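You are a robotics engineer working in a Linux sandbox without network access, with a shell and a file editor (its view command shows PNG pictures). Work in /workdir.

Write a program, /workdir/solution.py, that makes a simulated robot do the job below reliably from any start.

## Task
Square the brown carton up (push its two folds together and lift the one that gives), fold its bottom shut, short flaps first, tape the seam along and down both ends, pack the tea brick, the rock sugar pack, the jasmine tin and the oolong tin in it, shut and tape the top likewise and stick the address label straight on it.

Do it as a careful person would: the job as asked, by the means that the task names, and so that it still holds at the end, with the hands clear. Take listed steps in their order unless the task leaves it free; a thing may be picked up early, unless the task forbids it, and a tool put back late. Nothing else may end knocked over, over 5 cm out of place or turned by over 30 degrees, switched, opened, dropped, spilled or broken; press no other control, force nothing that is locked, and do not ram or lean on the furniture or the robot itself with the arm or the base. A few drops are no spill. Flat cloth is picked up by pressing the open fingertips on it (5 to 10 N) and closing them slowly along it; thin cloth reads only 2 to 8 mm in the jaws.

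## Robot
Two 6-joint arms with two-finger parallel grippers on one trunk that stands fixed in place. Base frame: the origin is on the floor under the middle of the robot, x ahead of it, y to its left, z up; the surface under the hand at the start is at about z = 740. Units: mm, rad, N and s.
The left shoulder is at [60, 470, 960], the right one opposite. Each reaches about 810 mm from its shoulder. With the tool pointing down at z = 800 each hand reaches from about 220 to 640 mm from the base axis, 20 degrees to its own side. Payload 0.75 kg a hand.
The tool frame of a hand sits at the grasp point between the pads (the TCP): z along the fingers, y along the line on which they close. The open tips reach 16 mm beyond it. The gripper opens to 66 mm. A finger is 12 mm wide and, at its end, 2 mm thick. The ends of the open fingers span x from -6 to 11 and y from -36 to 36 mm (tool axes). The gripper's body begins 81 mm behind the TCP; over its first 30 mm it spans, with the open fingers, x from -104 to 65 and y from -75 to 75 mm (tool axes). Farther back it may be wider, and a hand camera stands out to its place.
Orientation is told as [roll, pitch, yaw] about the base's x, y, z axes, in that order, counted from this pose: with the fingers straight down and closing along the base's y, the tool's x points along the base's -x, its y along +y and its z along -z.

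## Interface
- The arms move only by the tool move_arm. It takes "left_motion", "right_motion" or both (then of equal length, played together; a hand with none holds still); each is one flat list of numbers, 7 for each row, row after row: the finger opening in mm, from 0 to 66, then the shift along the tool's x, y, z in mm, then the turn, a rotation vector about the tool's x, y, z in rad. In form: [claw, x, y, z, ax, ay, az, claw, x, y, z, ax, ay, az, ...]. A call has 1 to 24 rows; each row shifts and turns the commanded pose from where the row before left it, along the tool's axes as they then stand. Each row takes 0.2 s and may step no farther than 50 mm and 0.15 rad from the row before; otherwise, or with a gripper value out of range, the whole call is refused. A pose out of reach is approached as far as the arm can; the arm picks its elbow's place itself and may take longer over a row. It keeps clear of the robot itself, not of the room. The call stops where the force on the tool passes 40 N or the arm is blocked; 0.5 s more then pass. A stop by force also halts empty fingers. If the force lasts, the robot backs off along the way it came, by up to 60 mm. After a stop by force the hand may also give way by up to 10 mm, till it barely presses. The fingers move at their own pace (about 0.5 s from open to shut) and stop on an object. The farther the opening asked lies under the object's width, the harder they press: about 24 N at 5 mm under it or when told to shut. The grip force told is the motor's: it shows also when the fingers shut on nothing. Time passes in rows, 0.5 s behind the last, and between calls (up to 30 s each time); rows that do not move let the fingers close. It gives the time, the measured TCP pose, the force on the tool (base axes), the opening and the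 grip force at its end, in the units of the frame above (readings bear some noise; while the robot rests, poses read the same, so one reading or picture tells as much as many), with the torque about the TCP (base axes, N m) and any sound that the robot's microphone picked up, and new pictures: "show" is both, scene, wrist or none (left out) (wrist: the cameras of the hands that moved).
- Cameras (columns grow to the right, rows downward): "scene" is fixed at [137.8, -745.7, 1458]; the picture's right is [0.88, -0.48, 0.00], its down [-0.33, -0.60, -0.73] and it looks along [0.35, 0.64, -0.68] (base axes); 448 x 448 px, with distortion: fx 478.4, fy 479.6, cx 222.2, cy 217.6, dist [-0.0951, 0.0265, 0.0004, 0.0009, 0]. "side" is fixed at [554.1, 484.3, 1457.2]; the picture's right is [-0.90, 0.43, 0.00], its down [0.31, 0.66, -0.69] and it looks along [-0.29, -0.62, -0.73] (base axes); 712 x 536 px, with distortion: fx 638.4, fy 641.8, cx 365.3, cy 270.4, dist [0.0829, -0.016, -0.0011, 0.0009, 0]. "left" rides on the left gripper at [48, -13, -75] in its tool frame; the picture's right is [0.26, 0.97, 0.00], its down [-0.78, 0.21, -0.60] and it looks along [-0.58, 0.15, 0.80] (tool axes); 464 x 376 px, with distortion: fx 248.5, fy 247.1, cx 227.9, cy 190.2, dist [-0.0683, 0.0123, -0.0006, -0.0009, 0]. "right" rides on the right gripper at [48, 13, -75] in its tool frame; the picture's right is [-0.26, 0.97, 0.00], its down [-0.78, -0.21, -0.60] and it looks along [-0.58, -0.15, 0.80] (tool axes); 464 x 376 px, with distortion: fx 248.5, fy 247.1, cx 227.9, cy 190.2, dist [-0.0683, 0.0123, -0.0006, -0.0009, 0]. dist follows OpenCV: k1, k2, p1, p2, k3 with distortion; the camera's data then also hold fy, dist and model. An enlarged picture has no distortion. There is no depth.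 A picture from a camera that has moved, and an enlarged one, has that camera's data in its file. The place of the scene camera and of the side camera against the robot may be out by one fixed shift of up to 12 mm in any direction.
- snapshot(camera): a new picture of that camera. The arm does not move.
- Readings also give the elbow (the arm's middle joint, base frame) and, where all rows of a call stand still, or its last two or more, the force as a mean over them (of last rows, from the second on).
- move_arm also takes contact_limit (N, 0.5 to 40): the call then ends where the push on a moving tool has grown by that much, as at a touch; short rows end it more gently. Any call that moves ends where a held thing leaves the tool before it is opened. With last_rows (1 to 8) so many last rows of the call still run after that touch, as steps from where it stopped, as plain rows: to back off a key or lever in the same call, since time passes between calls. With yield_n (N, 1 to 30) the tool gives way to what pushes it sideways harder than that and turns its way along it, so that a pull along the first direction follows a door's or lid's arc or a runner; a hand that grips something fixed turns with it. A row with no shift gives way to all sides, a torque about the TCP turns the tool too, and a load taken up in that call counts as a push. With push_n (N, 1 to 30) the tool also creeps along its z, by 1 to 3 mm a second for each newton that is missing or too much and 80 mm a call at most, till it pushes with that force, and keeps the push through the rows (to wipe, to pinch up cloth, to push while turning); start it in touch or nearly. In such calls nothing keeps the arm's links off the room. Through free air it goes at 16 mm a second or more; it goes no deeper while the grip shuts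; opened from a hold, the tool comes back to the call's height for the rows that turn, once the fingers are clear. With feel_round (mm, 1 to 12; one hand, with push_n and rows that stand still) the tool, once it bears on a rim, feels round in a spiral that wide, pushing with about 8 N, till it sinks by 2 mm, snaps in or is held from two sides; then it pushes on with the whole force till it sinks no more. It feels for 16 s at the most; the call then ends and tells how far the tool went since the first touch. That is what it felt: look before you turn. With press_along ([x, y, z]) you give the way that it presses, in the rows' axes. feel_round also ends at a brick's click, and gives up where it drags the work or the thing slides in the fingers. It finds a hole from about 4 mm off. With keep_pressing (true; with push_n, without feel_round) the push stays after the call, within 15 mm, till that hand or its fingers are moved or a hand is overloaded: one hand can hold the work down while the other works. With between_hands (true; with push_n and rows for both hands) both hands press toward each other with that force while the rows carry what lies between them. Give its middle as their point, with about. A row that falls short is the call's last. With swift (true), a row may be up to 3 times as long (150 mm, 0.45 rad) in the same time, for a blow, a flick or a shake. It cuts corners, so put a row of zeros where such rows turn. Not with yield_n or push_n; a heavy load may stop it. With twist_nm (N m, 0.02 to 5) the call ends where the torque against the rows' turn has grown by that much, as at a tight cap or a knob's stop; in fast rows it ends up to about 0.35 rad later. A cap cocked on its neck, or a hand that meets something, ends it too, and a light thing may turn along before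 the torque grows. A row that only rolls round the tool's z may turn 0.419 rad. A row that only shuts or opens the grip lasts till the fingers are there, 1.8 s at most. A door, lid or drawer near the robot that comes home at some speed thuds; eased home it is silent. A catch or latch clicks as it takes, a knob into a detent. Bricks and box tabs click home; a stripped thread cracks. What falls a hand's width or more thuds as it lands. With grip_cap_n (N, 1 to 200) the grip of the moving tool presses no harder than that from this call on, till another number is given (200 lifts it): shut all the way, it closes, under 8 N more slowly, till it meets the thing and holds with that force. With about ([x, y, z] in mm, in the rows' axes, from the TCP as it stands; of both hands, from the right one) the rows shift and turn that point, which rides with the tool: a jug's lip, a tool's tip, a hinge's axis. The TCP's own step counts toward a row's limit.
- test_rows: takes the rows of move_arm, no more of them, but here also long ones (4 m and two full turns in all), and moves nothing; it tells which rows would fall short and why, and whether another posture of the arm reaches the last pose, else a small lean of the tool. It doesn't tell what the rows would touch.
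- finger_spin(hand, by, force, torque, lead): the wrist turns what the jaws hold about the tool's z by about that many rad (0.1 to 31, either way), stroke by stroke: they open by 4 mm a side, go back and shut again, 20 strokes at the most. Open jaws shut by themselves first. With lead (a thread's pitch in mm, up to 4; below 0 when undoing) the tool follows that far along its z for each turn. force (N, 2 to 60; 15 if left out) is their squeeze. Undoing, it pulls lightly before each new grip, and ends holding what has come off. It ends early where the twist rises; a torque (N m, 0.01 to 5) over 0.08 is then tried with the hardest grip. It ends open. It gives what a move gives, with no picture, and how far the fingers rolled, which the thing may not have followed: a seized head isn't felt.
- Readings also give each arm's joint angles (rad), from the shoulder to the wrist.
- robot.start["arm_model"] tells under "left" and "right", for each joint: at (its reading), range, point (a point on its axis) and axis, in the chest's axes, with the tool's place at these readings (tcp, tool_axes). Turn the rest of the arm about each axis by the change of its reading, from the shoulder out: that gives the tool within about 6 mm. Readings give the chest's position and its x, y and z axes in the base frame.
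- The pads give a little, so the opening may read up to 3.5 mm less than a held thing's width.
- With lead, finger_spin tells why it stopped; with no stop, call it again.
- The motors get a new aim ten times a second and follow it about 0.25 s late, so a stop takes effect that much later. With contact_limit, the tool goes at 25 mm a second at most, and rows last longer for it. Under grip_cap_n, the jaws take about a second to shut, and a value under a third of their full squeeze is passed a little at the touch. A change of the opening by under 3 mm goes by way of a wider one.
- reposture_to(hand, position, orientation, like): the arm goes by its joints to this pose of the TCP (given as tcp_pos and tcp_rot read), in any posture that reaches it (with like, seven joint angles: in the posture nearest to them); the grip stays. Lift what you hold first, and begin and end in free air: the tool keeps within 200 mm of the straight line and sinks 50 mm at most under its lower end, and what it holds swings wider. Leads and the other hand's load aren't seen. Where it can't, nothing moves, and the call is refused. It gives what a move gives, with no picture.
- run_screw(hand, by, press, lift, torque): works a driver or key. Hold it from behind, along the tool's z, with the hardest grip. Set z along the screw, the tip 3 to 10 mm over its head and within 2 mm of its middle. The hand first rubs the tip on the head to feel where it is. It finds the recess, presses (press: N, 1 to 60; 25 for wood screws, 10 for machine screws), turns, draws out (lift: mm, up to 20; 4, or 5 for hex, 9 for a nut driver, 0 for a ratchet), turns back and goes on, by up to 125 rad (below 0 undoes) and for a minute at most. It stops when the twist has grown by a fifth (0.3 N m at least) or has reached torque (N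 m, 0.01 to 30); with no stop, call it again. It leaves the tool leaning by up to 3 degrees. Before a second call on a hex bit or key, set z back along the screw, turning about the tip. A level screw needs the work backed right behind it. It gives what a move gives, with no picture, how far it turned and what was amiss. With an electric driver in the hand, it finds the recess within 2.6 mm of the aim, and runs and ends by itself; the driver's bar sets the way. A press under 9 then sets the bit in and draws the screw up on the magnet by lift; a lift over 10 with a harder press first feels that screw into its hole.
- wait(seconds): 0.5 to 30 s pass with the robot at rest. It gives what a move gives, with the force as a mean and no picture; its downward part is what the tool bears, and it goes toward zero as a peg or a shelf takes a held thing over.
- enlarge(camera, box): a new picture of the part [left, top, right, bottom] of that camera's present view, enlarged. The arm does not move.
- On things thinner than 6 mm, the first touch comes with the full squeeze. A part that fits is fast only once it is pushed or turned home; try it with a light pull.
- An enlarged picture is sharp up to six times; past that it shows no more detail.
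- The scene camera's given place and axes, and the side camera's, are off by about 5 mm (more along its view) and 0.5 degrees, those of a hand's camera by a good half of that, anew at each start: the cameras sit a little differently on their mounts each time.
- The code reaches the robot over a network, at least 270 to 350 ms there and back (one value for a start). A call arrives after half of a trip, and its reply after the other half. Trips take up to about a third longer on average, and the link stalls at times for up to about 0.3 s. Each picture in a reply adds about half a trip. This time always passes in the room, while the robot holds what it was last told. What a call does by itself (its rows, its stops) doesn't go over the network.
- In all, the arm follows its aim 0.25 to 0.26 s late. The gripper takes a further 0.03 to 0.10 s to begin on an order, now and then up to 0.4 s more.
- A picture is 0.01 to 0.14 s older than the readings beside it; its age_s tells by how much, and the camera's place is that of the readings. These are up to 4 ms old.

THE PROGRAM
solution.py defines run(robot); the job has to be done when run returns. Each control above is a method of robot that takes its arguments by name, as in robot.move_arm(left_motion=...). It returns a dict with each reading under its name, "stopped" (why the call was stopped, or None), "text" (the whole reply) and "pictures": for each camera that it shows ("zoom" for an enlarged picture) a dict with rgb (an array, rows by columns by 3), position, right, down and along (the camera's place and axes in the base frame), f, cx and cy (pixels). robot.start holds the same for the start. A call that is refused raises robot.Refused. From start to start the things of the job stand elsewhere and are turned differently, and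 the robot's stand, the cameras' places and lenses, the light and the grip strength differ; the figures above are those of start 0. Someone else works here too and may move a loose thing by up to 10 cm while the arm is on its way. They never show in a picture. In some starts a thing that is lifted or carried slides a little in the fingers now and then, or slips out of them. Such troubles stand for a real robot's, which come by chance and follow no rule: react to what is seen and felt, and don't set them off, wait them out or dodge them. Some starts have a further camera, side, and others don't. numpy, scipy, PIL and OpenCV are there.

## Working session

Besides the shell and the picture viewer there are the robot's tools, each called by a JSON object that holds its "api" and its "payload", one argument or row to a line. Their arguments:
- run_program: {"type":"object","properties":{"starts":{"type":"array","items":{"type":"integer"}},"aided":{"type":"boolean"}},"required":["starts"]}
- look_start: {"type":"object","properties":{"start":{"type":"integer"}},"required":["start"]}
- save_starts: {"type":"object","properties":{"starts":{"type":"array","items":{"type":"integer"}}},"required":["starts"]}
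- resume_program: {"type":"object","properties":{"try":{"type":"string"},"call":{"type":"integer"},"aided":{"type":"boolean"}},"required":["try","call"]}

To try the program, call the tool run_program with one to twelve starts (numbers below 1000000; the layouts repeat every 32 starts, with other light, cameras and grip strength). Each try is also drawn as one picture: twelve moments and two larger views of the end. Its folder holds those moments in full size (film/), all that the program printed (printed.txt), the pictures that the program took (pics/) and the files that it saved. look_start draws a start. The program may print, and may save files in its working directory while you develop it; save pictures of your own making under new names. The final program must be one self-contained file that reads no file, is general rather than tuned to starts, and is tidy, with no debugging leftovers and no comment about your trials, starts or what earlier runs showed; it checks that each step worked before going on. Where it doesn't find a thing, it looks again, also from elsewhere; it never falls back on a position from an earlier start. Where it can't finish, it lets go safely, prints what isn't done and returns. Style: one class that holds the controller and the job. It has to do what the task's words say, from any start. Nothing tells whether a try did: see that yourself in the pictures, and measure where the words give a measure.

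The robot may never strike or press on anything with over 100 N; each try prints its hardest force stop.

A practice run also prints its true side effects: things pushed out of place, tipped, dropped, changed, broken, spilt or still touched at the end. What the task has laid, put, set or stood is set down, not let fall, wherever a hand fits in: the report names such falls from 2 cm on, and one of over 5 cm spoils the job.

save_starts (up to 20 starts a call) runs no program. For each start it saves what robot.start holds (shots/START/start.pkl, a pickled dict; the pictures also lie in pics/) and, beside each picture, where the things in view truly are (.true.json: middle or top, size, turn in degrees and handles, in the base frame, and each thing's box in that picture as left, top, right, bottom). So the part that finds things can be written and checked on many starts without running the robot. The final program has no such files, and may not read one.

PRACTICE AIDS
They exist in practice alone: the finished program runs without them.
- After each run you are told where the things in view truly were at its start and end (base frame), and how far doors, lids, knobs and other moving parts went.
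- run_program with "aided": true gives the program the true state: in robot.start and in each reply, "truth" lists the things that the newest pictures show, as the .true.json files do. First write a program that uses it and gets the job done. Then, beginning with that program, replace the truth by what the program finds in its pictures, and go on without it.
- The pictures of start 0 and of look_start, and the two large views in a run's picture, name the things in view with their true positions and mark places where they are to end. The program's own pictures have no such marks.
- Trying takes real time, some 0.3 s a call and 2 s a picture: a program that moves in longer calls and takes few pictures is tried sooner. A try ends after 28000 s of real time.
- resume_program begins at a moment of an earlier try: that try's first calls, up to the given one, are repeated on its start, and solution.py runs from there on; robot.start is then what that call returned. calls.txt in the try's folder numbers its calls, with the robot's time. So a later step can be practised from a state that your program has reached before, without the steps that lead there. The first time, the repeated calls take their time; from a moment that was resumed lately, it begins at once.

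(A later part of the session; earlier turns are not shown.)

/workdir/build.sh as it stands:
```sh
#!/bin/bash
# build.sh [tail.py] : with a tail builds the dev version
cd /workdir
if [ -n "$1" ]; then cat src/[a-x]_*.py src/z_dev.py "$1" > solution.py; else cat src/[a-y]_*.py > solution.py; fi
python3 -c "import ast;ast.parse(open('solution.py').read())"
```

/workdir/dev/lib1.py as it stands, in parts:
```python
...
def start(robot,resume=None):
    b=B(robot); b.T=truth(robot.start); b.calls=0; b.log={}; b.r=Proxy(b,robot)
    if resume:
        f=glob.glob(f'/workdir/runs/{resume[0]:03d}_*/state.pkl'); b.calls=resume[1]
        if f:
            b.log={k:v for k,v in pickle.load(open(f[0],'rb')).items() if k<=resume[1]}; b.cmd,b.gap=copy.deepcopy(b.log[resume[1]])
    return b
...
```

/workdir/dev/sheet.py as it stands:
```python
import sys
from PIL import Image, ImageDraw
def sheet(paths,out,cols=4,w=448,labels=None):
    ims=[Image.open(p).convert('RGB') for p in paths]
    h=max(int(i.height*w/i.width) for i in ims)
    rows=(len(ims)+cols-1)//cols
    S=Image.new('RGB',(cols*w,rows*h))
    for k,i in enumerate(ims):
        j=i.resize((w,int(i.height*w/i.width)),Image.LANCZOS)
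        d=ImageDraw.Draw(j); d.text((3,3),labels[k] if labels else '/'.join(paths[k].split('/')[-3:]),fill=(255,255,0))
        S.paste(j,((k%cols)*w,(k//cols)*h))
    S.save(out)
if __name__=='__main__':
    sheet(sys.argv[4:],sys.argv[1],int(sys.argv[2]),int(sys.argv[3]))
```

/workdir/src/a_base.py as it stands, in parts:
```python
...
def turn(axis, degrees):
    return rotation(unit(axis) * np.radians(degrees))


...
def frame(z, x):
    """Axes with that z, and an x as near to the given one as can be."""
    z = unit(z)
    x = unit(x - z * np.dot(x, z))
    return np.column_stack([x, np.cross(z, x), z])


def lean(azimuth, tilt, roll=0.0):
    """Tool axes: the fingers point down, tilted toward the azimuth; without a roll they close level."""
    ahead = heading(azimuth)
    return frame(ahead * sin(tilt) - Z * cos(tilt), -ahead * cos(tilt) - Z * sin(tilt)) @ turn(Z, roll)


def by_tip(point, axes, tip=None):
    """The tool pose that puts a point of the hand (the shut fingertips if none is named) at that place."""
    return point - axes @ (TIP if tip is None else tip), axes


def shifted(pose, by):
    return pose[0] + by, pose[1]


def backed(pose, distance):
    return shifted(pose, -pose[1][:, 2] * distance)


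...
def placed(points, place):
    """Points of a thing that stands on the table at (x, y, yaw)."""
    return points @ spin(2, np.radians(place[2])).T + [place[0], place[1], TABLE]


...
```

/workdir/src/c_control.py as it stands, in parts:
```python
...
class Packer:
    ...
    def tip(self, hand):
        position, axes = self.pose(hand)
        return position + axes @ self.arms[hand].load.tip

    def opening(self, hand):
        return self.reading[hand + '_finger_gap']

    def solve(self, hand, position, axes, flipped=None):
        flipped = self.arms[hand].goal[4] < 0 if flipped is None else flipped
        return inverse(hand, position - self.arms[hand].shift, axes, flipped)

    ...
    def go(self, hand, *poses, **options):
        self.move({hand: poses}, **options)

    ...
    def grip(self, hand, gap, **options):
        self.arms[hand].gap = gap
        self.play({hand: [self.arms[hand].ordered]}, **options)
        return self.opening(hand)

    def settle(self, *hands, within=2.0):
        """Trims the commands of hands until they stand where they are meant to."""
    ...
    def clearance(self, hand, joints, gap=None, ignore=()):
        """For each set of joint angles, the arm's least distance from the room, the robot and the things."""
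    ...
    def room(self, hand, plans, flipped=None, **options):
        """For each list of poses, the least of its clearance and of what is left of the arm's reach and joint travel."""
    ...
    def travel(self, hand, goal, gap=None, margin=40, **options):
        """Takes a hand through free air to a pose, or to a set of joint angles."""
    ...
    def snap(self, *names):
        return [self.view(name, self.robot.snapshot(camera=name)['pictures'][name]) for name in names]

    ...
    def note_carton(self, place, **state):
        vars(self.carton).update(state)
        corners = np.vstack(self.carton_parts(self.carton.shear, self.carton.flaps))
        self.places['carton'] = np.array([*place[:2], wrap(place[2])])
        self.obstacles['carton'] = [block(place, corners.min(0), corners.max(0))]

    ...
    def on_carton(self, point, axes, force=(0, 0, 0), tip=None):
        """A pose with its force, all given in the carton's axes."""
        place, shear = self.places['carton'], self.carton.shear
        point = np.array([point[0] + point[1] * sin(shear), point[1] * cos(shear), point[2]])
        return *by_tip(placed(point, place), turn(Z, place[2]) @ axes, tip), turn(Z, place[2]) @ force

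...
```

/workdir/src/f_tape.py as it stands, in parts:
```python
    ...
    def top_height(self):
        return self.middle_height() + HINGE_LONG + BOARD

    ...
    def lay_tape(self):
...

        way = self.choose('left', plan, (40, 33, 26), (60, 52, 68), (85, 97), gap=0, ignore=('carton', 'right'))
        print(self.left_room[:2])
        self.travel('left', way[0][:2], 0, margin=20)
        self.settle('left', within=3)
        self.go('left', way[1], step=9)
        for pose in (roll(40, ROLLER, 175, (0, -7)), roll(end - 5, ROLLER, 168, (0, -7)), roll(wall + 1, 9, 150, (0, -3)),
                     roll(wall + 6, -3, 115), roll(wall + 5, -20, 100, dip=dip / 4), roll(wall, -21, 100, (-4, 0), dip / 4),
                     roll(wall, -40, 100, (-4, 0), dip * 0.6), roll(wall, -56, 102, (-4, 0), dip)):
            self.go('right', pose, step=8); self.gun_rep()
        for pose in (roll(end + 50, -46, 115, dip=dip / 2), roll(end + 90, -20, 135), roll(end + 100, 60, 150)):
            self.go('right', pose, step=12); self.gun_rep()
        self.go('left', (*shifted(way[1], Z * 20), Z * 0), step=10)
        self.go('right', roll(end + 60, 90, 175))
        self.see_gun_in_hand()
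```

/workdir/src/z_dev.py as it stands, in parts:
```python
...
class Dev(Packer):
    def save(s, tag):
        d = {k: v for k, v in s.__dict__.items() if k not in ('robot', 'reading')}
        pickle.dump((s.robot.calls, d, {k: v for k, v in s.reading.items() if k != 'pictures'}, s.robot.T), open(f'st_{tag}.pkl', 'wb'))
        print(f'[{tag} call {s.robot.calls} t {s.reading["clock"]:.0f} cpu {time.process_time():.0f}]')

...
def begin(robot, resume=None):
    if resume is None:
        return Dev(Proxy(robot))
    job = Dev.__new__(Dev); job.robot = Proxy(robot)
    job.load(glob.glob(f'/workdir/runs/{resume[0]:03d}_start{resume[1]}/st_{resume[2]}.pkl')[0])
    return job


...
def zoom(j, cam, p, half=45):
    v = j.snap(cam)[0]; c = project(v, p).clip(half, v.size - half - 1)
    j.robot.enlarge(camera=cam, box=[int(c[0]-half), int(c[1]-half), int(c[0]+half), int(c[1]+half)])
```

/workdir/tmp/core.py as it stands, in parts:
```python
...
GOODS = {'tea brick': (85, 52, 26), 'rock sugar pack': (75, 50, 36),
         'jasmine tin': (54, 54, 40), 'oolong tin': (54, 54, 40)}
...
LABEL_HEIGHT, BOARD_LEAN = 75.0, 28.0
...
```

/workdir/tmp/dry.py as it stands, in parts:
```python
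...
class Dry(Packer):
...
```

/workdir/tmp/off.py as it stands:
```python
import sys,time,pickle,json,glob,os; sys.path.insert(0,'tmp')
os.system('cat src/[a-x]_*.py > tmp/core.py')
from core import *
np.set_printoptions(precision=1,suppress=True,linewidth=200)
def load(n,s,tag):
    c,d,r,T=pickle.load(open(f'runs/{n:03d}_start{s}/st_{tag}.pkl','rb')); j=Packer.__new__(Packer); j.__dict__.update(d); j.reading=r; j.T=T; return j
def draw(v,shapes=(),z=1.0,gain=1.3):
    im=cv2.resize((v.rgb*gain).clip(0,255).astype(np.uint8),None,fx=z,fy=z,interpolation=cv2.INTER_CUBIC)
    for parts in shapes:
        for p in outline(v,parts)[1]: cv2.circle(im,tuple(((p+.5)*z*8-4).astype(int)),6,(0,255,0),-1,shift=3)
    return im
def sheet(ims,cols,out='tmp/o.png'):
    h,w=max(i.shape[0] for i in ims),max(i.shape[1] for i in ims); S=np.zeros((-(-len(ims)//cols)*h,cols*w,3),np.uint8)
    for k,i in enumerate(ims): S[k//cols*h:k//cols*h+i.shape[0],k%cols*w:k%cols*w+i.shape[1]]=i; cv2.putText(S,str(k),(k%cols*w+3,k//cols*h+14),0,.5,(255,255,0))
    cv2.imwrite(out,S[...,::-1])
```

{"api": "resume_program", "payload": {
  "try": "090_start20",
  "call": 552,
  "aided": true
}}

```text
start 20: the program ran to its end; ended at 1232 s after 102 calls; force stops 0; side effects: none; picture: runs/095_start20/film.png
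truly, at the start (base frame, mm): tea brick middle [459.0, 28.0, 753.0], turned 38.0 degrees; brown carton inside top [494.0, -162.0, 823.0], turned -119.0 degrees; rock sugar pack middle [338.0, 165.0, 758.0], turned -128.0 degrees; jasmine tin middle [342.0, -2.0, 760.0], turned -118.0 degrees; oolong tin middle [432.0, 221.0, 760.0], turned 81.0 degrees; address label middle [606.0, 90.0, 815.0], turned -127.0 degrees; brown carton back bottom flap middle [376.0, -279.0, 751.0], turned to 0.0 degrees (shut 90.0, open 0.0); brown carton front bottom flap middle [453.0, -140.0, 742.0], turned to 0.0 degrees (shut 90.0, open 0.0); brown carton left bottom flap middle [471.0, -115.0, 748.0], turned to 0.0 degrees (shut 90.0, open 0.0); brown carton right bottom flap middle [364.0, -308.0, 745.0], turned to -0.0 degrees (shut 90.0, open 0.0); brown carton back wall middle [456.0, -324.0, 751.0], turned to 178.0 degrees (shut 90.0, open 0.0); brown carton left wall middle [548.0, -157.0, 748.0], turned to 2.0 degrees (shut 90.0, open 0.0); brown carton right wall middle [441.0, -350.0, 745.0], turned to 2.0 degrees (shut 90.0, open 0.0); brown carton back top flap middle [535.0, -368.0, 751.0], turned to 0.0 degrees (shut 90.0, open 0.0); brown carton front top flap middle [613.0, -228.0, 742.0], turned to 0.0 degrees (shut 90.0, open 0.0); brown carton left top flap middle [624.0, -200.0, 748.0], turned to 0.0 degrees (shut 90.0, open 0.0)
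truly, at the end (base frame, mm): brown carton middle [484.0, -183.0, 792.0], turned -70.0 degrees; address label middle [606.0, 90.0, 815.0], turned -127.0 degrees; brown carton back top flap middle [369.0, -225.0, 843.0], turned to 90.1 degrees (shut 90.0, open 0.0); brown carton right top flap middle [431.0, -278.0, 839.0], turned to 90.0 degrees (shut 90.0, open 0.0); brown carton back wall middle [331.0, -239.0, 792.0], turned to 90.4 degrees (shut 90.0, open 0.0); brown carton right wall middle [445.0, -316.0, 792.0], turned to 89.6 degrees (shut 90.0, open 0.0); brown carton front top flap middle [446.0, -197.0, 843.0], turned to 90.3 degrees (shut 90.0, open 0.0); brown carton left top flap middle [383.0, -144.0, 839.0], turned to 90.0 degrees (shut 90.0, open 0.0); brown carton left wall middle [369.0, -106.0, 792.0], turned to 89.6 degrees (shut 90.0, open 0.0)
truly, parts that move: brown carton back bottom flap turns from 90 (shut) to 0 (open) degrees: 0 at the start, 0 to 0 on the way, 0 at the end; brown carton front bottom flap turns from 90 (shut) to 0 (open) degrees: 0 at the start, 0 to 0 on the way, 0 at the end; brown carton left bottom flap turns from 90 (shut) to 0 (open) degrees: 0 at the start, 0 to 0 on the way, 0 at the end; brown carton right bottom flap turns from 90 (shut) to 0 (open) degrees: -0 at the start, -0 to 89.7 on the way, 89.7 at the end; brown carton back wall turns from 90 (shut) to 0 (open) degrees: 178 at the start, 90.4 to 178 on the way, 90.4 at the end; brown carton left wall turns from 90 (shut) to 0 (open) degrees: 2 at the start, 2 to 89.6 on the way, 89.6 at the end; brown carton right wall turns from 90 (shut) to 0 (open) degrees: 2 at the start, 2 to 89.6 on the way, 89.6 at the end; brown carton back top flap turns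 from 90 (shut) to 0 (open) degrees: 0 at the start, 0 to 90.3 on the way, 90.1 at the end
eard: rip'] box -2 -5 0
608 aim [-80.   0.  12.] at [-87.   3.  10.] F [-2. -1.  3.] handle err [-1. -9.  1.] phi 181 ['heard: rip'] box -2 -5 0
609 aim [-45.   0.  12.] at [-53.  -1.  11.] F [-3.  3.  5.] handle err [-1. -9. -1.] phi 179 ['heard: rip'] box -2 -5 0
610 aim [-10.  -0.  12.] at [-19.  -2.  11.] F [-3.  3.  5.] handle err [-0. -9. -0.] phi 176 ['heard: rip'] box -2 -5 0
(np.float64(28.648132708399217), [33, 60, 97])
615 aim [40. -0. 12.] at [31. -2. 11.] F [-3.  3.  5.] handle err [-0. -9. -0.] phi 173 ['heard: rip'] box -2 -5 0
616 aim [108.   0.  12.] at [100.  -3.  11.] F [-4.  2.  6.] handle err [ 0. -9. -1.] phi 166 ['rd: rip, rip'] box -2 -5 0
617 aim [126.  -0.   9.] at [123.   4.  -2.] F [-4.  3. -4.] handle err [-0. -9. -1.] phi 149  box -2 -5 0
618 aim [131.  -0.  -3.] at [126.   2.  -6.] F [-6.  3. -3.] handle err [ 1. -9. -1.] phi 114  box -2 -4 0
619 aim [130.  -0. -20.] at [125.   2. -22.] F [-6.  3. -2.] handle err [ 0. -9. -1.] phi 98  box -2 -4 0
620 aim [125.  -0. -21.] at [122.   1. -20.] F [11. -3. -8.] handle err [ 0. -8. -1.] phi 97 ['heard: rip'] box -2 -4 0
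621 aim [125.  -0. -40.] at [122.   2. -38.] F [-1.  4. -1.] handle err [ 0. -9. -1.] phi 98 ['heard: rip'] box -2 -4 0
622 aim [125.  -0. -56.] at [123.   2. -56.] F [ 3.  1. -7.] handle err [ -1. -10.  -2.] phi 100 ['d: snap, rip'] box -2 -4 0
623 aim [163.   0. -46.] at [158.   0. -49.] F [ 1. -0. -7.] handle err [-1. -9. -1.] phi 114  box -2 -4 0
624 aim [203.   0. -20.] at [196.   0. -24.] F [ 8. -3. -7.] handle err [-1. -8. -0.] phi 134  box -2 -4 0
625 aim [213.   0.  60.] at [211.   3.  53.] F [ 5. -3. -7.] handle err [-0. -9. -1.] phi 150 ['heard: snap'] box -2 -4 0
   in hand [ 3.2 -1.2  2.2  1.9] 0.82 ('true-held handle', array([3.4, 1.3, 0.4]), 'centre', array([10.6,  2.2, -0.1]), 'tilt', 89, 85)
   in hand [ 3.2 -1.5  2.1  2. ] 0.83 ('true-held handle', array([3.9, 1.5, 0.4]), 'centre', array([10.9,  2.3, -0.1]), 'tilt', 89, 85)
645  seen [ 403.4 -210.1  109.7   -0.5   90.2   94.9   87.5   88. ] agree 0.80 true-seen [ 3.6 -0.9]
        off(a,y,yaw) -2 -4 0 z 792 tilt 90 BB=90 BT=90 FB=90 FT=90 LB=90 LT=90 LW=90 RB=90 RT=90
[602.9  90.1 -36.8] {'name': 'address label', 'centre': [606.0, 90.0, 815.0], 'size': [70.0, 100.0, 0.0], 'yaw': -127.0, 'tilt': 0, 'foot_top_z': [814.0, 816.0]} {'name': 'label feeder', 'centre': [633.0, 70.0, 777.0], 'size': [120.0, 118.0, 75.0], 'yaw': -127.0, 'tilt': 0, 'foot_top_z': [740.0, 815.0]}
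[taped2 call 654 t 1232 cpu 6]
```

```bash
cd /workdir; head -14 runs/095_start20/printed.txt | cut -c1-200 | tail -8; cat > tmp/k2.py <<'EOF'
from off import *
V=pickle.load(open('runs/095_start20/views.pkl','rb'))
sheet([draw(v,z=1.4,gain=1.4) for v in V],2)
EOF
OMP_NUM_THREADS=1 python3 tmp/k2.py
```

```text
   in hand [ 2.2 -0.8 -2.5  0.5] 0.91 ('true-held handle', array([ 7.4,  1.2, -0.5]), 'centre', array([ 9.3,  0.2, -2.1]), 'tilt', 50, 48)
   in hand [3.6 1.6 2.3 0.8] 0.78 ('true-held handle', array([-0.6,  4.8,  1.2]), 'centre', array([11.3, -0.3,  2.6]), 'tilt', 102, 95)
594  seen [ 402.6 -210.   109.9   -0.2   88.    90.    52.1   54.1] agree 0.70 true-seen None
        off(a,y,yaw) -2 -5 0 z 792 tilt 90 BB=90 BT=52 FB=90 FT=52 LB=90 LT=88 LW=90 RB=90 RT=88
   in hand [ 2.3 -1.5 -3.1  0.3] 0.89 ('true-held handle', array([ 7.1,  0.8, -0.5]), 'centre', array([10.1,  1.1, -0.2]), 'tilt', 95, 94)
602 aim [-125.    0.  -48.] at [-125.    0.  -47.] F [-7. -2. -8.] handle err [-1. -7.  0.] phi 233 ['heard: rip'] box -2 -5 0
603 aim [-125.    0.  -30.] at [-123.    3.  -31.] F [-4. -1. -9.] handle err [-0. -8.  2.] phi 233 ['heard: rip'] box -2 -5 0
604 aim [-125.    0.   -4.] at [-123.    1.   -5.] F [-6. -2. -8.] handle err [ 0. -8.  1.] phi 228  box -2 -5 0
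```

View /workdir/tmp/o.png

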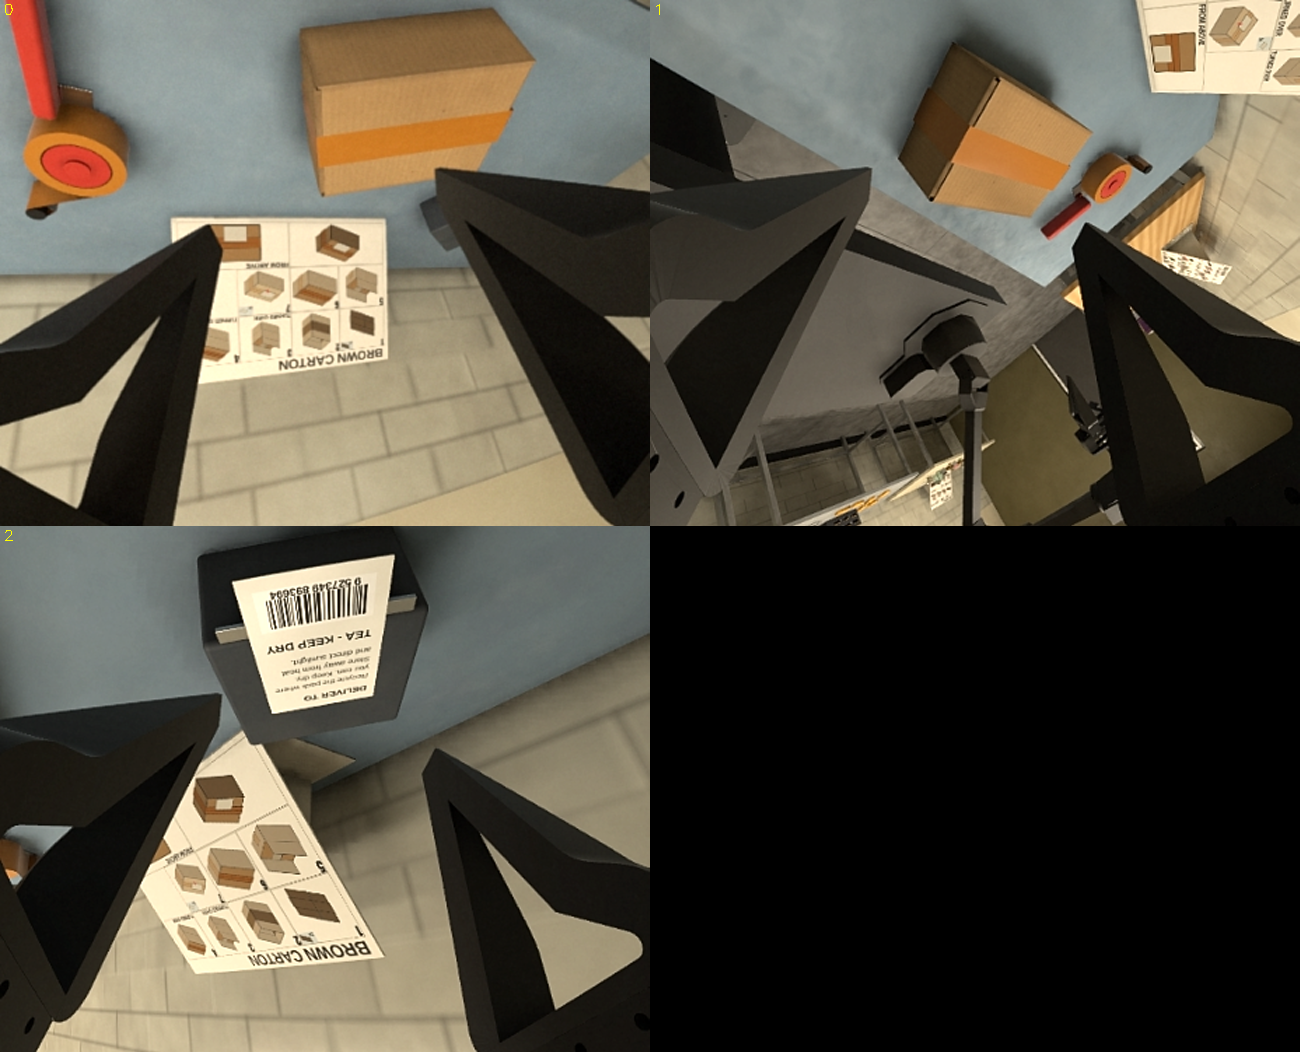

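```bash
cd /workdir; cat > tmp/k3.py <<'EOF'
from dry import *
for n in range(32):
    j=Dry(n)
    for g in GOODS: del j.obstacles[g]
    j.note_carton((403,-210,110),lying=False,sealed=True,flaps=[90]*4)
    P=j.places['label']; s='%2d %s'%(n,P.round())
    for tilt in (72,60,48):
        r=[]
        for fl in (False,True):
            for roll in (90,-90):
                p=by_tip(placed((-38,0,75),P),lean(P[2],tilt,roll))
                r.append(j.room('left',[[backed(p,40),p,shifted(p,Z*40)]],flipped=fl,gap=24,ignore=('label',))[0])
        q=j.solve('left',*p,False)[0]
        s+=' | %s q4 %.1f q5 %.2f'%(np.round(r).astype(int),q[3],q[4])
    print(s)
for tilt in (75,70,60,50,45,40):
    for roll in (90,-90):
        p=j.on_carton((38,0,j.top_height()+3),lean(180,tilt,roll)); q,sl=j.solve('left',p[0],p[1],False); print(tilt,roll,q.round(2).tolist(),round(sl),j.clearance('left',q[None],gap=0).round())
EOF
OMP_NUM_THREADS=1 python3 tmp/k3.py
```

```text
 0 [556.  89. -22.] | [31 31 31 31] q4 -2.6 q5 0.80 | [44 44 44 44] q4 -2.3 q5 0.50 | [  14 -100 -100   13] q4 -1.6 q5 0.28
 1 [539. 207.  30.] | [31 31 31 31] q4 -1.4 q5 1.28 | [54 54 54 54] q4 -1.3 q5 1.13 | [65 49 47 65] q4 -1.0 q5 1.02
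 2 [647. 147. -13.] | [31 31 31 31] q4 -2.5 q5 0.69 | [33 32 33 32] q4 -2.2 q5 0.42 | [ 18 -15 -13  16] q4 -1.2 q5 0.30
 3 [652. 158. -27.] | [-17 -21  31  31] q4 -3.1 q5 0.65 | [-11 -17   1   1] q4 -3.1 q5 0.31 | [-37 -38 -37 -38] q4 -0.2 q5 0.04
 4 [640.  66.   2.] | [25 28 25 28] q4 -1.7 q5 0.87 | [36  5  1 39] q4 -1.3 q5 0.76 | [36 -5 -2 40] q4 -0.9 q5 0.78
 5 [585. 110.   7.] | [31 31 31 31] q4 -1.7 q5 1.00 | [54 54 54 54] q4 -1.5 q5 0.84 | [ 65 -14 -16  65] q4 -1.1 q5 0.77
 6 [633.  60.   0.] | [25 31 25 31] q4 -1.7 q5 0.85 | [39  9  5 43] q4 -1.4 q5 0.74 | [41 -5 -3 44] q4 -0.9 q5 0.75
 7 [583.  60.   0.] | [26 31 26 31] q4 -1.8 q5 0.92 | [26 41 26 54] q4 -1.5 q5 0.78 | [  38 -100 -100   65] q4 -1.0 q5 0.73
 8 [609.  78.  18.] | [0 4 0 4] q4 -1.4 q5 1.18 | [13  9  4 18] q4 -1.2 q5 1.11 | [  18 -100 -100   23] q4 -0.9 q5 1.10
 9 [620.  72.  12.] | [ 9 14  9 14] q4 -1.5 q5 1.06 | [23  8  4 27] q4 -1.2 q5 0.98 | [ 26 -25 -22  30] q4 -0.9 q5 0.98
10 [639.  60.  23.] | [-61 -61 -61 -61] q4 -1.3 q5 1.33 | [-48 -48 -48 -48] q4 -1.0 q5 1.33 | [-62 -53 -62 -53] q4 -0.8 q5 1.35
11 [539. 222.  21.] | [31 31 31 31] q4 -1.6 q5 1.16 | [54 54 54 54] q4 -1.4 q5 0.98 | [65 50 48 65] q4 -1.2 q5 0.84
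12 [528. 228.   5.] | [31 31 31 31] q4 -2.0 q5 1.05 | [54 54 54 54] q4 -1.9 q5 0.80 | [65 59 57 65] q4 -1.5 q5 0.59
13 [598. 211.   3.] | [31 31 31 31] q4 -2.1 q5 0.92 | [54 54 54 54] q4 -1.9 q5 0.68 | [61  8  6 60] q4 -1.4 q5 0.52
14 [583.  60.   0.] | [26 31 26 31] q4 -1.8 q5 0.92 | [26 41 26 54] q4 -1.5 q5 0.78 | [  38 -100 -100   65] q4 -1.0 q5 0.73
15 [583. 110.   0.] | [31 31 31 31] q4 -1.9 q5 0.91 | [54 54 54 54] q4 -1.6 q5 0.73 | [ 65 -18 -20  65] q4 -1.2 q5 0.64
16 [644. 178.  21.] | [31 31 31 31] q4 -1.6 q5 1.07 | [46 36 33 49] q4 -1.3 q5 0.96 | [ 53 -21 -24  56] q4 -1.0 q5 0.92
17 [633.  60.   0.] | [25 31 25 31] q4 -1.7 q5 0.85 | [39  9  5 43] q4 -1.4 q5 0.74 | [41 -5 -3 44] q4 -0.9 q5 0.75
18 [679. 142.  -4.] | [31 31 31 31] q4 -2.1 q5 0.70 | [54 34 31 54] q4 -1.7 q5 0.51 | [57  7  8 55] q4 -1.0 q5 0.50
19 [583. 160.   0.] | [31 31 31 31] q4 -2.1 q5 0.92 | [54 54 54 54] q4 -1.8 q5 0.69 | [65  0 -2 65] q4 -1.3 q5 0.55
20 [606.  90. -37.] | [-9 -5 31 31] q4 3.0 q5 0.66 | [1 4 4 4] q4 3.0 q5 0.33 | [-35 -34 -35 -34] q4 0.9 q5 0.06
21 [639. 155.  31.] | [-11  -6 -11  -6] q4 -1.3 q5 1.30 | [ 4 10  4 10] q4 -1.1 q5 1.23 | [  11  -25 -100   17] q4 -0.9 q5 1.21
22 [514. 261.   1.] | [31 31 31 31] q4 -2.3 q5 1.08 | [54 54 54 54] q4 -2.1 q5 0.78 | [58 57 58 57] q4 -1.8 q5 0.52
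23 [583.  60.   0.] | [26 31 26 31] q4 -1.8 q5 0.92 | [26 41 26 54] q4 -1.5 q5 0.78 | [  38 -100 -100   65] q4 -1.0 q5 0.73
24 [583. 110.   0.] | [31 31 31 31] q4 -1.9 q5 0.91 | [54 54 54 54] q4 -1.6 q5 0.73 | [ 65 -18 -20  65] q4 -1.2 q5 0.64
25 [584. 128.  -2.] | [31 31 31 31] q4 -2.0 q5 0.89 | [54 54 54 54] q4 -1.7 q5 0.68 | [ 65 -14 -16  65] q4 -1.3 q5 0.57
26 [523.  42.  34.] | [-68 -61 -68 -61] q4 -1.2 q5 1.68 | [-53 -48 -53 -48] q4 -1.0 q5 1.65 | [-43 -36 -43 -36] q4 -0.8 q5 1.63
27 [610. 133.  -5.] | [31 31 31 31] q4 -2.1 q5 0.82 | [54 54 54 54] q4 -1.8 q5 0.60 | [  56 -100 -100   54] q4 -1.3 q5 0.49
28 [619. 153. -30.] | [-24 -20  31  31] q4 3.1 q5 0.72 | [-23 -17  14  14] q4 3.1 q5 0.38 | [-100  -38 -100 -100] q4 2.7 q5 0.03
29 [529. 144. -19.] | [31 31 31 31] q4 -2.6 q5 0.92 | [54 54 54 54] q4 -2.4 q5 0.60 | [18 16 18 16] q4 -1.9 q5 0.32
30 [600. 211. -36.] | [31 31 31 31] q4 2.7 q5 0.85 | [42 42 42 42] q4 2.6 q5 0.52 | [-5 -3 -5 -3] q4 2.0 q5 0.22
31 [617. 237.  21.] | [31 31 31 31] q4 -1.7 q5 1.05 | [54 54 54 54] q4 -1.5 q5 0.89 | [65 10  8 65] q4 -1.1 q5 0.79
75 90 [1.05, 0.95, 1.27, 2.73, 0.42, 1.91] 86 [-5.]
75 -90 [1.04, 0.95, 1.27, 2.7, 0.42, -1.21] 85 [-5.]
70 90 [1.05, 0.93, 1.25, 2.57, 0.29, 2.07] 82 [1.]
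70 -90 [1.04, 0.93, 1.24, 2.54, 0.3, -1.05] 81 [1.]
60 90 [1.06, 0.91, 1.15, 1.28, 0.15, -2.93] 67 [3.]
60 -90 [1.05, 0.91, 1.14, 1.27, 0.16, 0.21] 66 [3.]
50 90 [1.07, 0.94, 0.97, 0.33, 0.38, -1.98] 45 [3.]
50 -90 [1.06, 0.94, 0.97, 0.34, 0.38, 1.14] 45 [3.]
45 90 [1.07, 0.98, 0.85, 0.21, 0.54, -1.86] 32 [3.]
45 -90 [1.06, 0.98, 0.84, 0.22, 0.55, 1.27] 31 [3.]
40 90 [1.07, 1.05, 0.67, 0.14, 0.73, -1.79] 17 [3.]
40 -90 [1.06, 1.05, 0.66, 0.15, 0.74, 1.34] 16 [3.]
```

```bash
cd /workdir; sed -i 's/roll(wall, -40, 100, (-4, 0), dip \* 0.6), roll(wall, -56, 102, (-4, 0), dip)/roll(wall, -36, 100, (-4, 0), dip * 0.6), roll(wall, -50, 102, (-4, 0), dip)/' src/f_tape.py; cat > tmp/run.py <<'EOF'

def lab(j, tag):
    t = j.robot.new.get('address label'); P = j.places['label']
    print(j.robot.calls, tag, t and (t['centre'], t['size'], t['yaw'], t['tilt'], t['foot_top_z']), 'tip', j.tip('left').round(), 'gap', j.opening('left'), 'F', np.round(j.reading['left_force']), j.sounds[-1:] if 'heard' in j.reading['text'] else '')

@guarded
def run(robot):
    j = begin(robot, (95, 20, 'taped2'))
    print(j.robot.start['right_joint angles'], j.reading['right_joint angles'])
    P = j.places['label']
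    zoom(j, 'scene', np.array([760, -270, 800]), 90)
    def pinch(x, z, pitch, skew=22):
        return by_tip(placed((x, 0, LABEL_HEIGHT + z), P), turn(Z, P[2]) @ turn(Y, pitch) @ turn(Z, skew) @ frame(X, Y))
    j.travel('left', backed(pinch(-38, -2, 20), 50), 24)
    j.settle('left'); j.snap('left'); lab(j, 'before')
    j.go('left', pinch(-38, -2, 20), step=10); j.settle('left', within=1.5)
    j.snap('left'); zoom(j, 'scene', placed((-20, 0, 80), P), 40); lab(j, 'at')
    j.grip('left', 0); j.snap('left'); zoom(j, 'scene', placed((-20, 0, 80), P), 40); lab(j, 'shut')
    for x, z, pitch in ((-36, 12, 28), (-30, 30, 35), (-25, 50, 35), (-25, 75, 35), (-35, 110, 30)):
        j.go('left', pinch(x, z, pitch), step=6); j.snap('left'); zoom(j, 'scene', placed((-10, 0, 80 + z / 2), P), 45); lab(j, (x, z))
    j.save('label')
EOF
./build.sh tmp/run.py
```

```text
(no output)
```

{"api": "resume_program", "payload": {
  "try": "095_start20",
  "call": 654,
  "aided": true
}}

```text
start 20: the program ran to its end; ended at 1239 s after 34 calls; force stops 0; side effects: parcel label is still touched; picture: runs/096_start20/film.png
truly, at the start (base frame, mm): tea brick middle [459.0, 28.0, 753.0], turned 38.0 degrees; brown carton inside top [494.0, -162.0, 823.0], turned -119.0 degrees; rock sugar pack middle [338.0, 165.0, 758.0], turned -128.0 degrees; jasmine tin middle [342.0, -2.0, 760.0], turned -118.0 degrees; oolong tin middle [432.0, 221.0, 760.0], turned 81.0 degrees; address label middle [606.0, 90.0, 815.0], turned -127.0 degrees; brown carton back bottom flap middle [376.0, -279.0, 751.0], turned to 0.0 degrees (shut 90.0, open 0.0); brown carton front bottom flap middle [453.0, -140.0, 742.0], turned to 0.0 degrees (shut 90.0, open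 0.0); brown carton left bottom flap middle [471.0, -115.0, 748.0], turned to 0.0 degrees (shut 90.0, open 0.0); brown carton right bottom flap middle [364.0, -308.0, 745.0], turned to -0.0 degrees (shut 90.0, open 0.0); brown carton back wall middle [456.0, -324.0, 751.0], turned to 178.0 degrees (shut 90.0, open 0.0); brown carton left wall middle [548.0, -157.0, 748.0], turned to 2.0 degrees (shut 90.0, open 0.0); brown carton right wall middle [441.0, -350.0, 745.0], turned to 2.0 degrees (shut 90.0, open 0.0); brown carton back top flap middle [535.0, -368.0, 751.0], turned to 0.0 degrees (shut 90.0, open 0.0); brown carton front top flap middle [613.0, -228.0, 742.0], turned to 0.0 degrees (shut 90.0, open 0.0); brown carton left top flap middle [624.0, -200.0, 748.0], turned to 0.0 degrees (shut 90.0, open 0.0)
truly, at the end (base frame, mm): brown carton middle [484.0, -182.0, 792.0], turned -70.0 degrees; tea brick middle [418.0, -165.0, 760.0], turned 69.0 degrees; address label middle [604.0, 99.0, 902.0], turned -126.0 degrees; label feeder middle [633.0, 70.0, 777.0], turned -127.0 degrees; brown carton back top flap middle [360.0, -228.0, 868.0], turned to 51.9 degrees (shut 90.0, open 0.0); brown carton front top flap middle [454.0, -193.0, 868.0], turned to 52.5 degrees (shut 90.0, open 0.0); brown carton right top flap middle [431.0, -278.0, 841.0], turned to 87.5 degrees (shut 90.0, open 0.0); brown carton left top flap middle [383.0, -144.0, 841.0], turned to 87.6 degrees (shut 90.0, open 0.0); brown carton left wall middle [369.0, -105.0, 792.0], turned to 89.6 degrees (shut 90.0, open 0.0); brown carton back wall middle [330.0, -239.0, 792.0], turned to 90.4 degrees (shut 90.0, open 0.0); brown carton left bottom flap middle [383.0, -144.0, 745.0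], turned to 89.7 degrees (shut 90.0, open 0.0); brown carton right wall middle [445.0, -316.0, 792.0], turned to 89.6 degrees (shut 90.0, open 0.0); brown carton front bottom flap middle [446.0, -196.0, 742.0], turned to 90.0 degrees (shut 90.0, open 0.0); brown carton right bottom flap middle [431.0, -278.0, 745.0], turned to 89.7 degrees (shut 90.0, open 0.0)
truly, parts that move: brown carton back bottom flap turns from 90 (shut) to 0 (open) degrees: 0 at the start, 0 to 0 on the way, 0 at the end; brown carton front bottom flap turns from 90 (shut) to 0 (open) degrees: 0 at the start, 0 to 90 on the way, 90 at the end; brown carton left bottom flap turns from 90 (shut) to 0 (open) degrees: 0 at the start, 0 to 89.7 on the way, 89.7 at the end; brown carton right bottom flap turns from 90 (shut) to 0 (open) degrees: -0 at the start, -0 to 89.7 on the way, 89.7 at the end; brown carton back wall turns from 90 (shut) to 0 (open) degrees: 178 at the start, 90.4 to 178 on the way, 90.4 at the end; brown carton left wall turns from 90 (shut) to 0 (open) degrees: 2 at the start, 2 to 89.6 on the way, 89.6 at the end; brown carton right wall turns from 90 (shut) to 0 (open) degrees: 2 at the start, 2 to 89.6 on the way, 89.6 at the end; brown carton back top flap turns from 90 (shut) to 0 (open) degrees: 0 at the start, 0 to 90.3 on the way, 51.9 at the end
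[0.737, -0.305, 0.0, 1.702, 3.044, -1.297, -3.051] [-0.19, -0.6, 0.0, 2.093, 0.602, 1.548, -1.253]
659 before ([606.0, 90.0, 815.0], [70.0, 100.0, 0.0], -127.0, 0, [814.0, 816.0]) tip [527. 124. 830.] gap 24.4 F [ 2. -0.  2.] 
664 at ([606.0, 90.0, 815.0], [70.0, 100.0, 0.0], -127.0, 0, [814.0, 816.0]) tip [573. 113. 813.] gap 24.4 F [-4.  3.  3.] 
668 shut ([607.0, 89.0, 820.0], [70.0, 100.0, 0.0], -127.0, 0, [815.0, 826.0]) tip [576. 112. 821.] gap 0.0 F [-9.  4.  8.] 
672 (-36, 12) ([608.0, 91.0, 825.0], [70.0, 100.0, 0.0], -127.0, 6, [815.0, 835.0]) tip [576. 114. 828.] gap 0.0 F [-0.  1. -3.] 
676 (-30, 30) ([613.0, 91.0, 834.0], [70.0, 100.0, 0.0], -127.0, 21, [815.0, 853.0]) tip [582. 111. 845.] gap 0.0 F [ 0. -1. -3.] 
680 (-25, 50) ([613.0, 90.0, 844.0], [70.0, 100.0, 0.0], -127.0, 36, [815.0, 873.0]) tip [586. 109. 864.] gap 0.0 F [-0.  1. -4.] 
684 (-25, 75) ([611.0, 94.0, 864.0], [70.0, 100.0, 0.0], -126.0, 44, [831.0, 898.0]) tip [586. 110. 890.] gap 0.0 F [-1.  1. -3.] 
688 (-35, 110) ([604.0, 99.0, 902.0], [70.0, 100.0, 0.0], -126.0, 40, [871.0, 932.0]) tip [578. 116. 926.] gap 0.0 F [ 5. -4. -1.] 
[label call 688 t 1238 cpu 1]
```

```bash
cd /workdir; head -8 runs/095_start20/printed.txt | cut -c1-200; cd runs/096_start20/pics; ls | tail -50 | grep png | tr '\n' ' '; cd ../../..; python3 dev/sheet.py tmp/o.png 4 380 $(ls runs/096_start20/pics/*zoom.png | tail -8) $(ls runs/096_start20/pics/*left.png | tail -8)
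```

```text
   last look [ 424.6 -587.8  353. ] [ 423.1 -590.1  352.7] (array([ 525., -584.,  769.]), -7.0, 0)
   in hand [ 4.  -2.1  1.1  1.7] 0.85 ('true-held handle', array([6.5, 0.5, 0.3]), 'centre', array([ 6.5,  0.2, -0.2]), 'tilt', 0, 1)
Once more, as the arm stopped: stopped in row 10 (right hand): the held thing left the tool; the commanded pose is now the measured one.
   last look [ 382.9 -610.6    1.9] [ 382.9 -612.3    1.7] (array([ 482., -592.,  769.]), 2.0, 0)
   in hand [-0.   1.2  0.8 -0.1] 0.87 ('true-held handle', array([6.2, 0.7, 0.7]), 'centre', array([ 6.2,  0.2, -0.8]), 'tilt', 0, 1)
   in hand [ 0.3  2.  -2.3 -0.3] 0.85 ('true-held handle', array([6.6, 0.9, 1.8]), 'centre', array([6.2, 0.6, 0.1]), 'tilt', 48, 47)
   in hand [ 2.2 -0.8 -2.5  0.5] 0.91 ('true-held handle', array([ 7.4,  1.2, -0.5]), 'centre', array([ 9.3,  0.2, -2.1]), 'tilt', 50, 48)
   in hand [3.6 1.6 2.3 0.8] 0.78 ('true-held handle', array([-0.6,  4.8,  1.2]), 'centre', array([11.3, -0.3,  2.6]), 'tilt', 102, 95)
728_scene.png 729_zoom.png 732_left.png 735_left.png 736_scene.png 737_zoom.png 739_left.png 740_scene.png 741_zoom.png 743_left.png 744_scene.png 745_zoom.png 747_left.png 748_scene.png 749_zoom.png 751_left.png 752_scene.png 753_zoom.png 755_left.png 756_scene.png 757_zoom.png 759_left.png 760_scene.png 761_zoom.png 
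```

View /workdir/tmp/o.png

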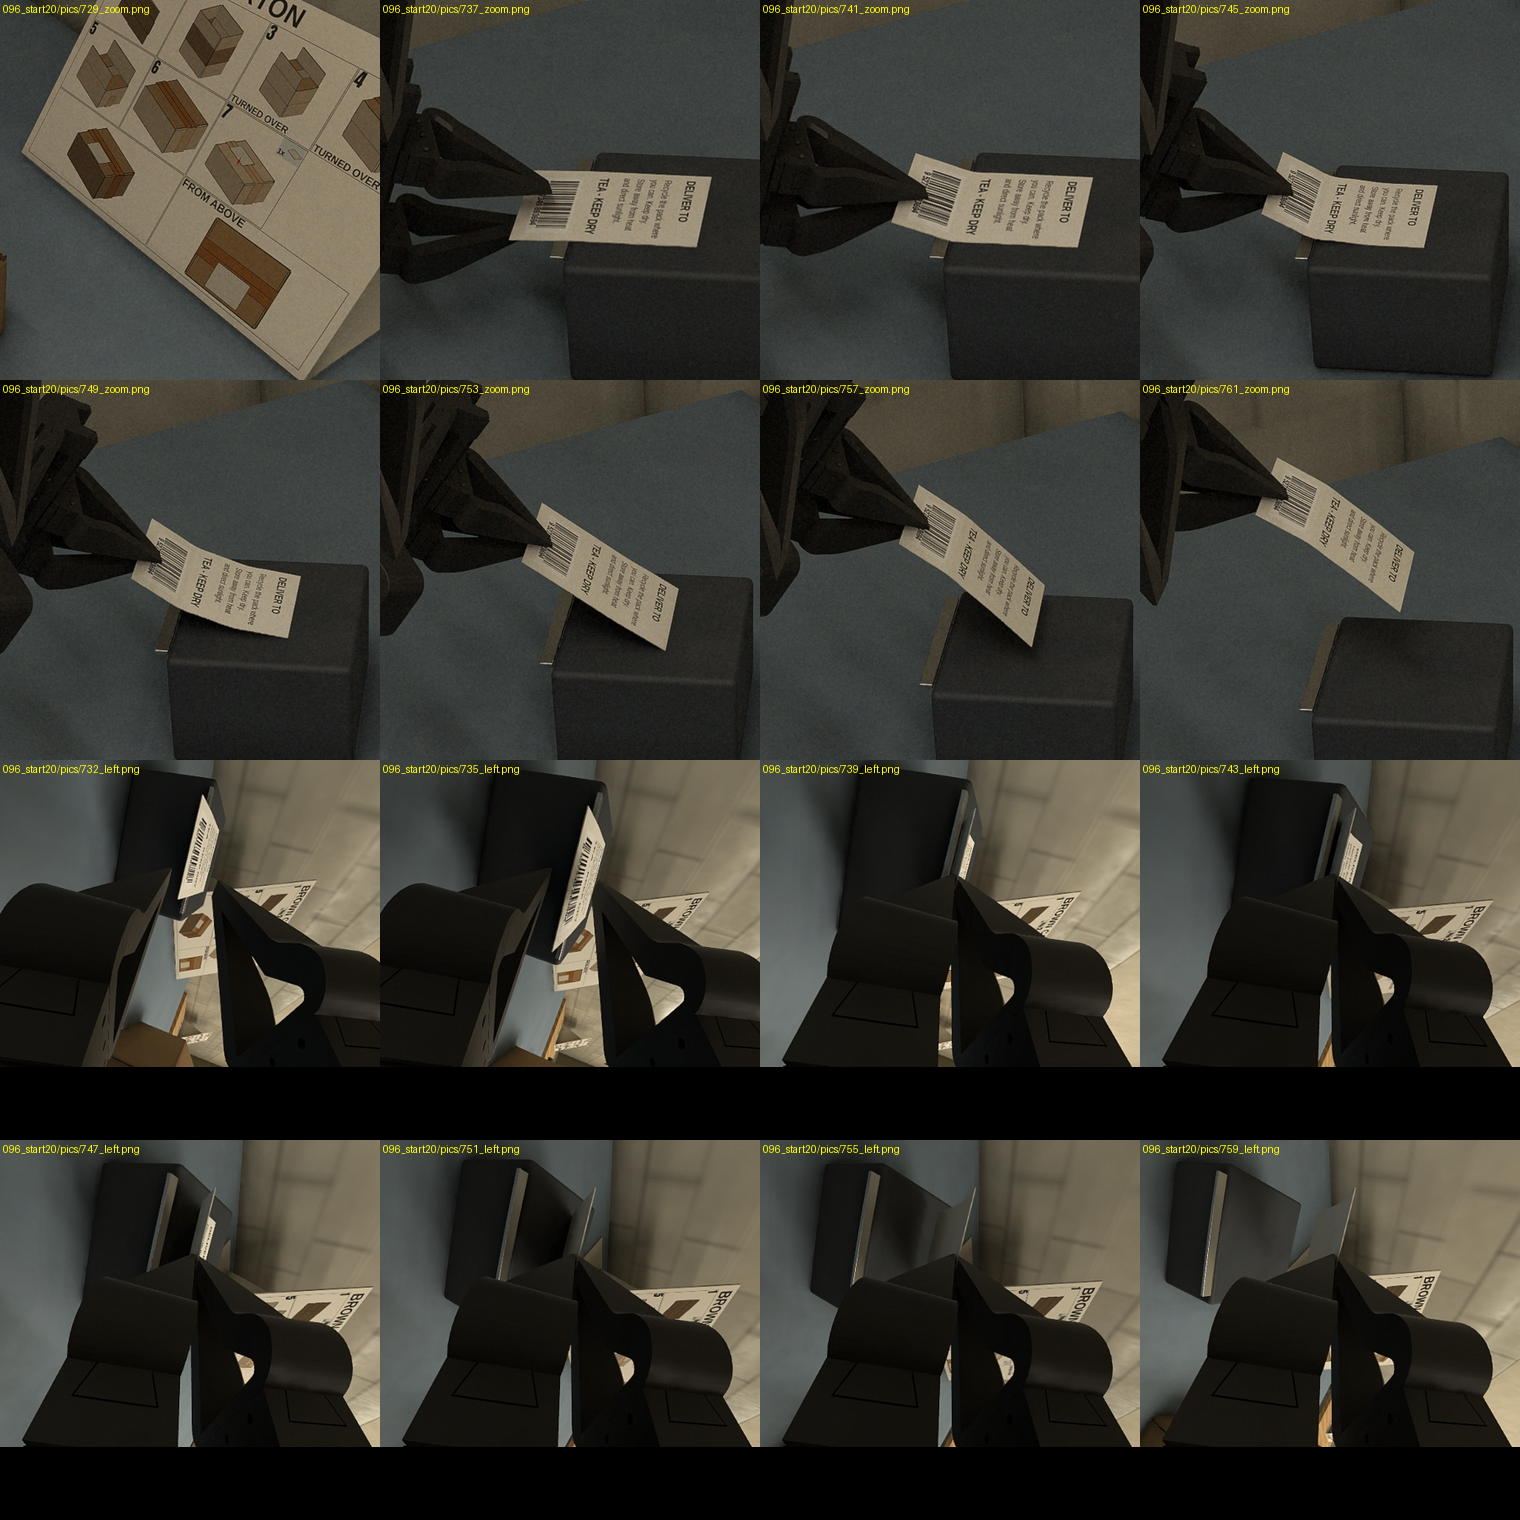

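```bash
cd /workdir; python3 - <<'EOF'
import cv2,numpy as np
a=cv2.imread('runs/096_start20/pics/729_zoom.png'); print(a.shape)
a=cv2.resize((a*1.8).clip(0,255).astype(np.uint8),None,fx=2,fy=2,interpolation=cv2.INTER_CUBIC)
cv2.imwrite('tmp/o.png',a[100:,:])
EOF
```

```text
(448, 448, 3)
```

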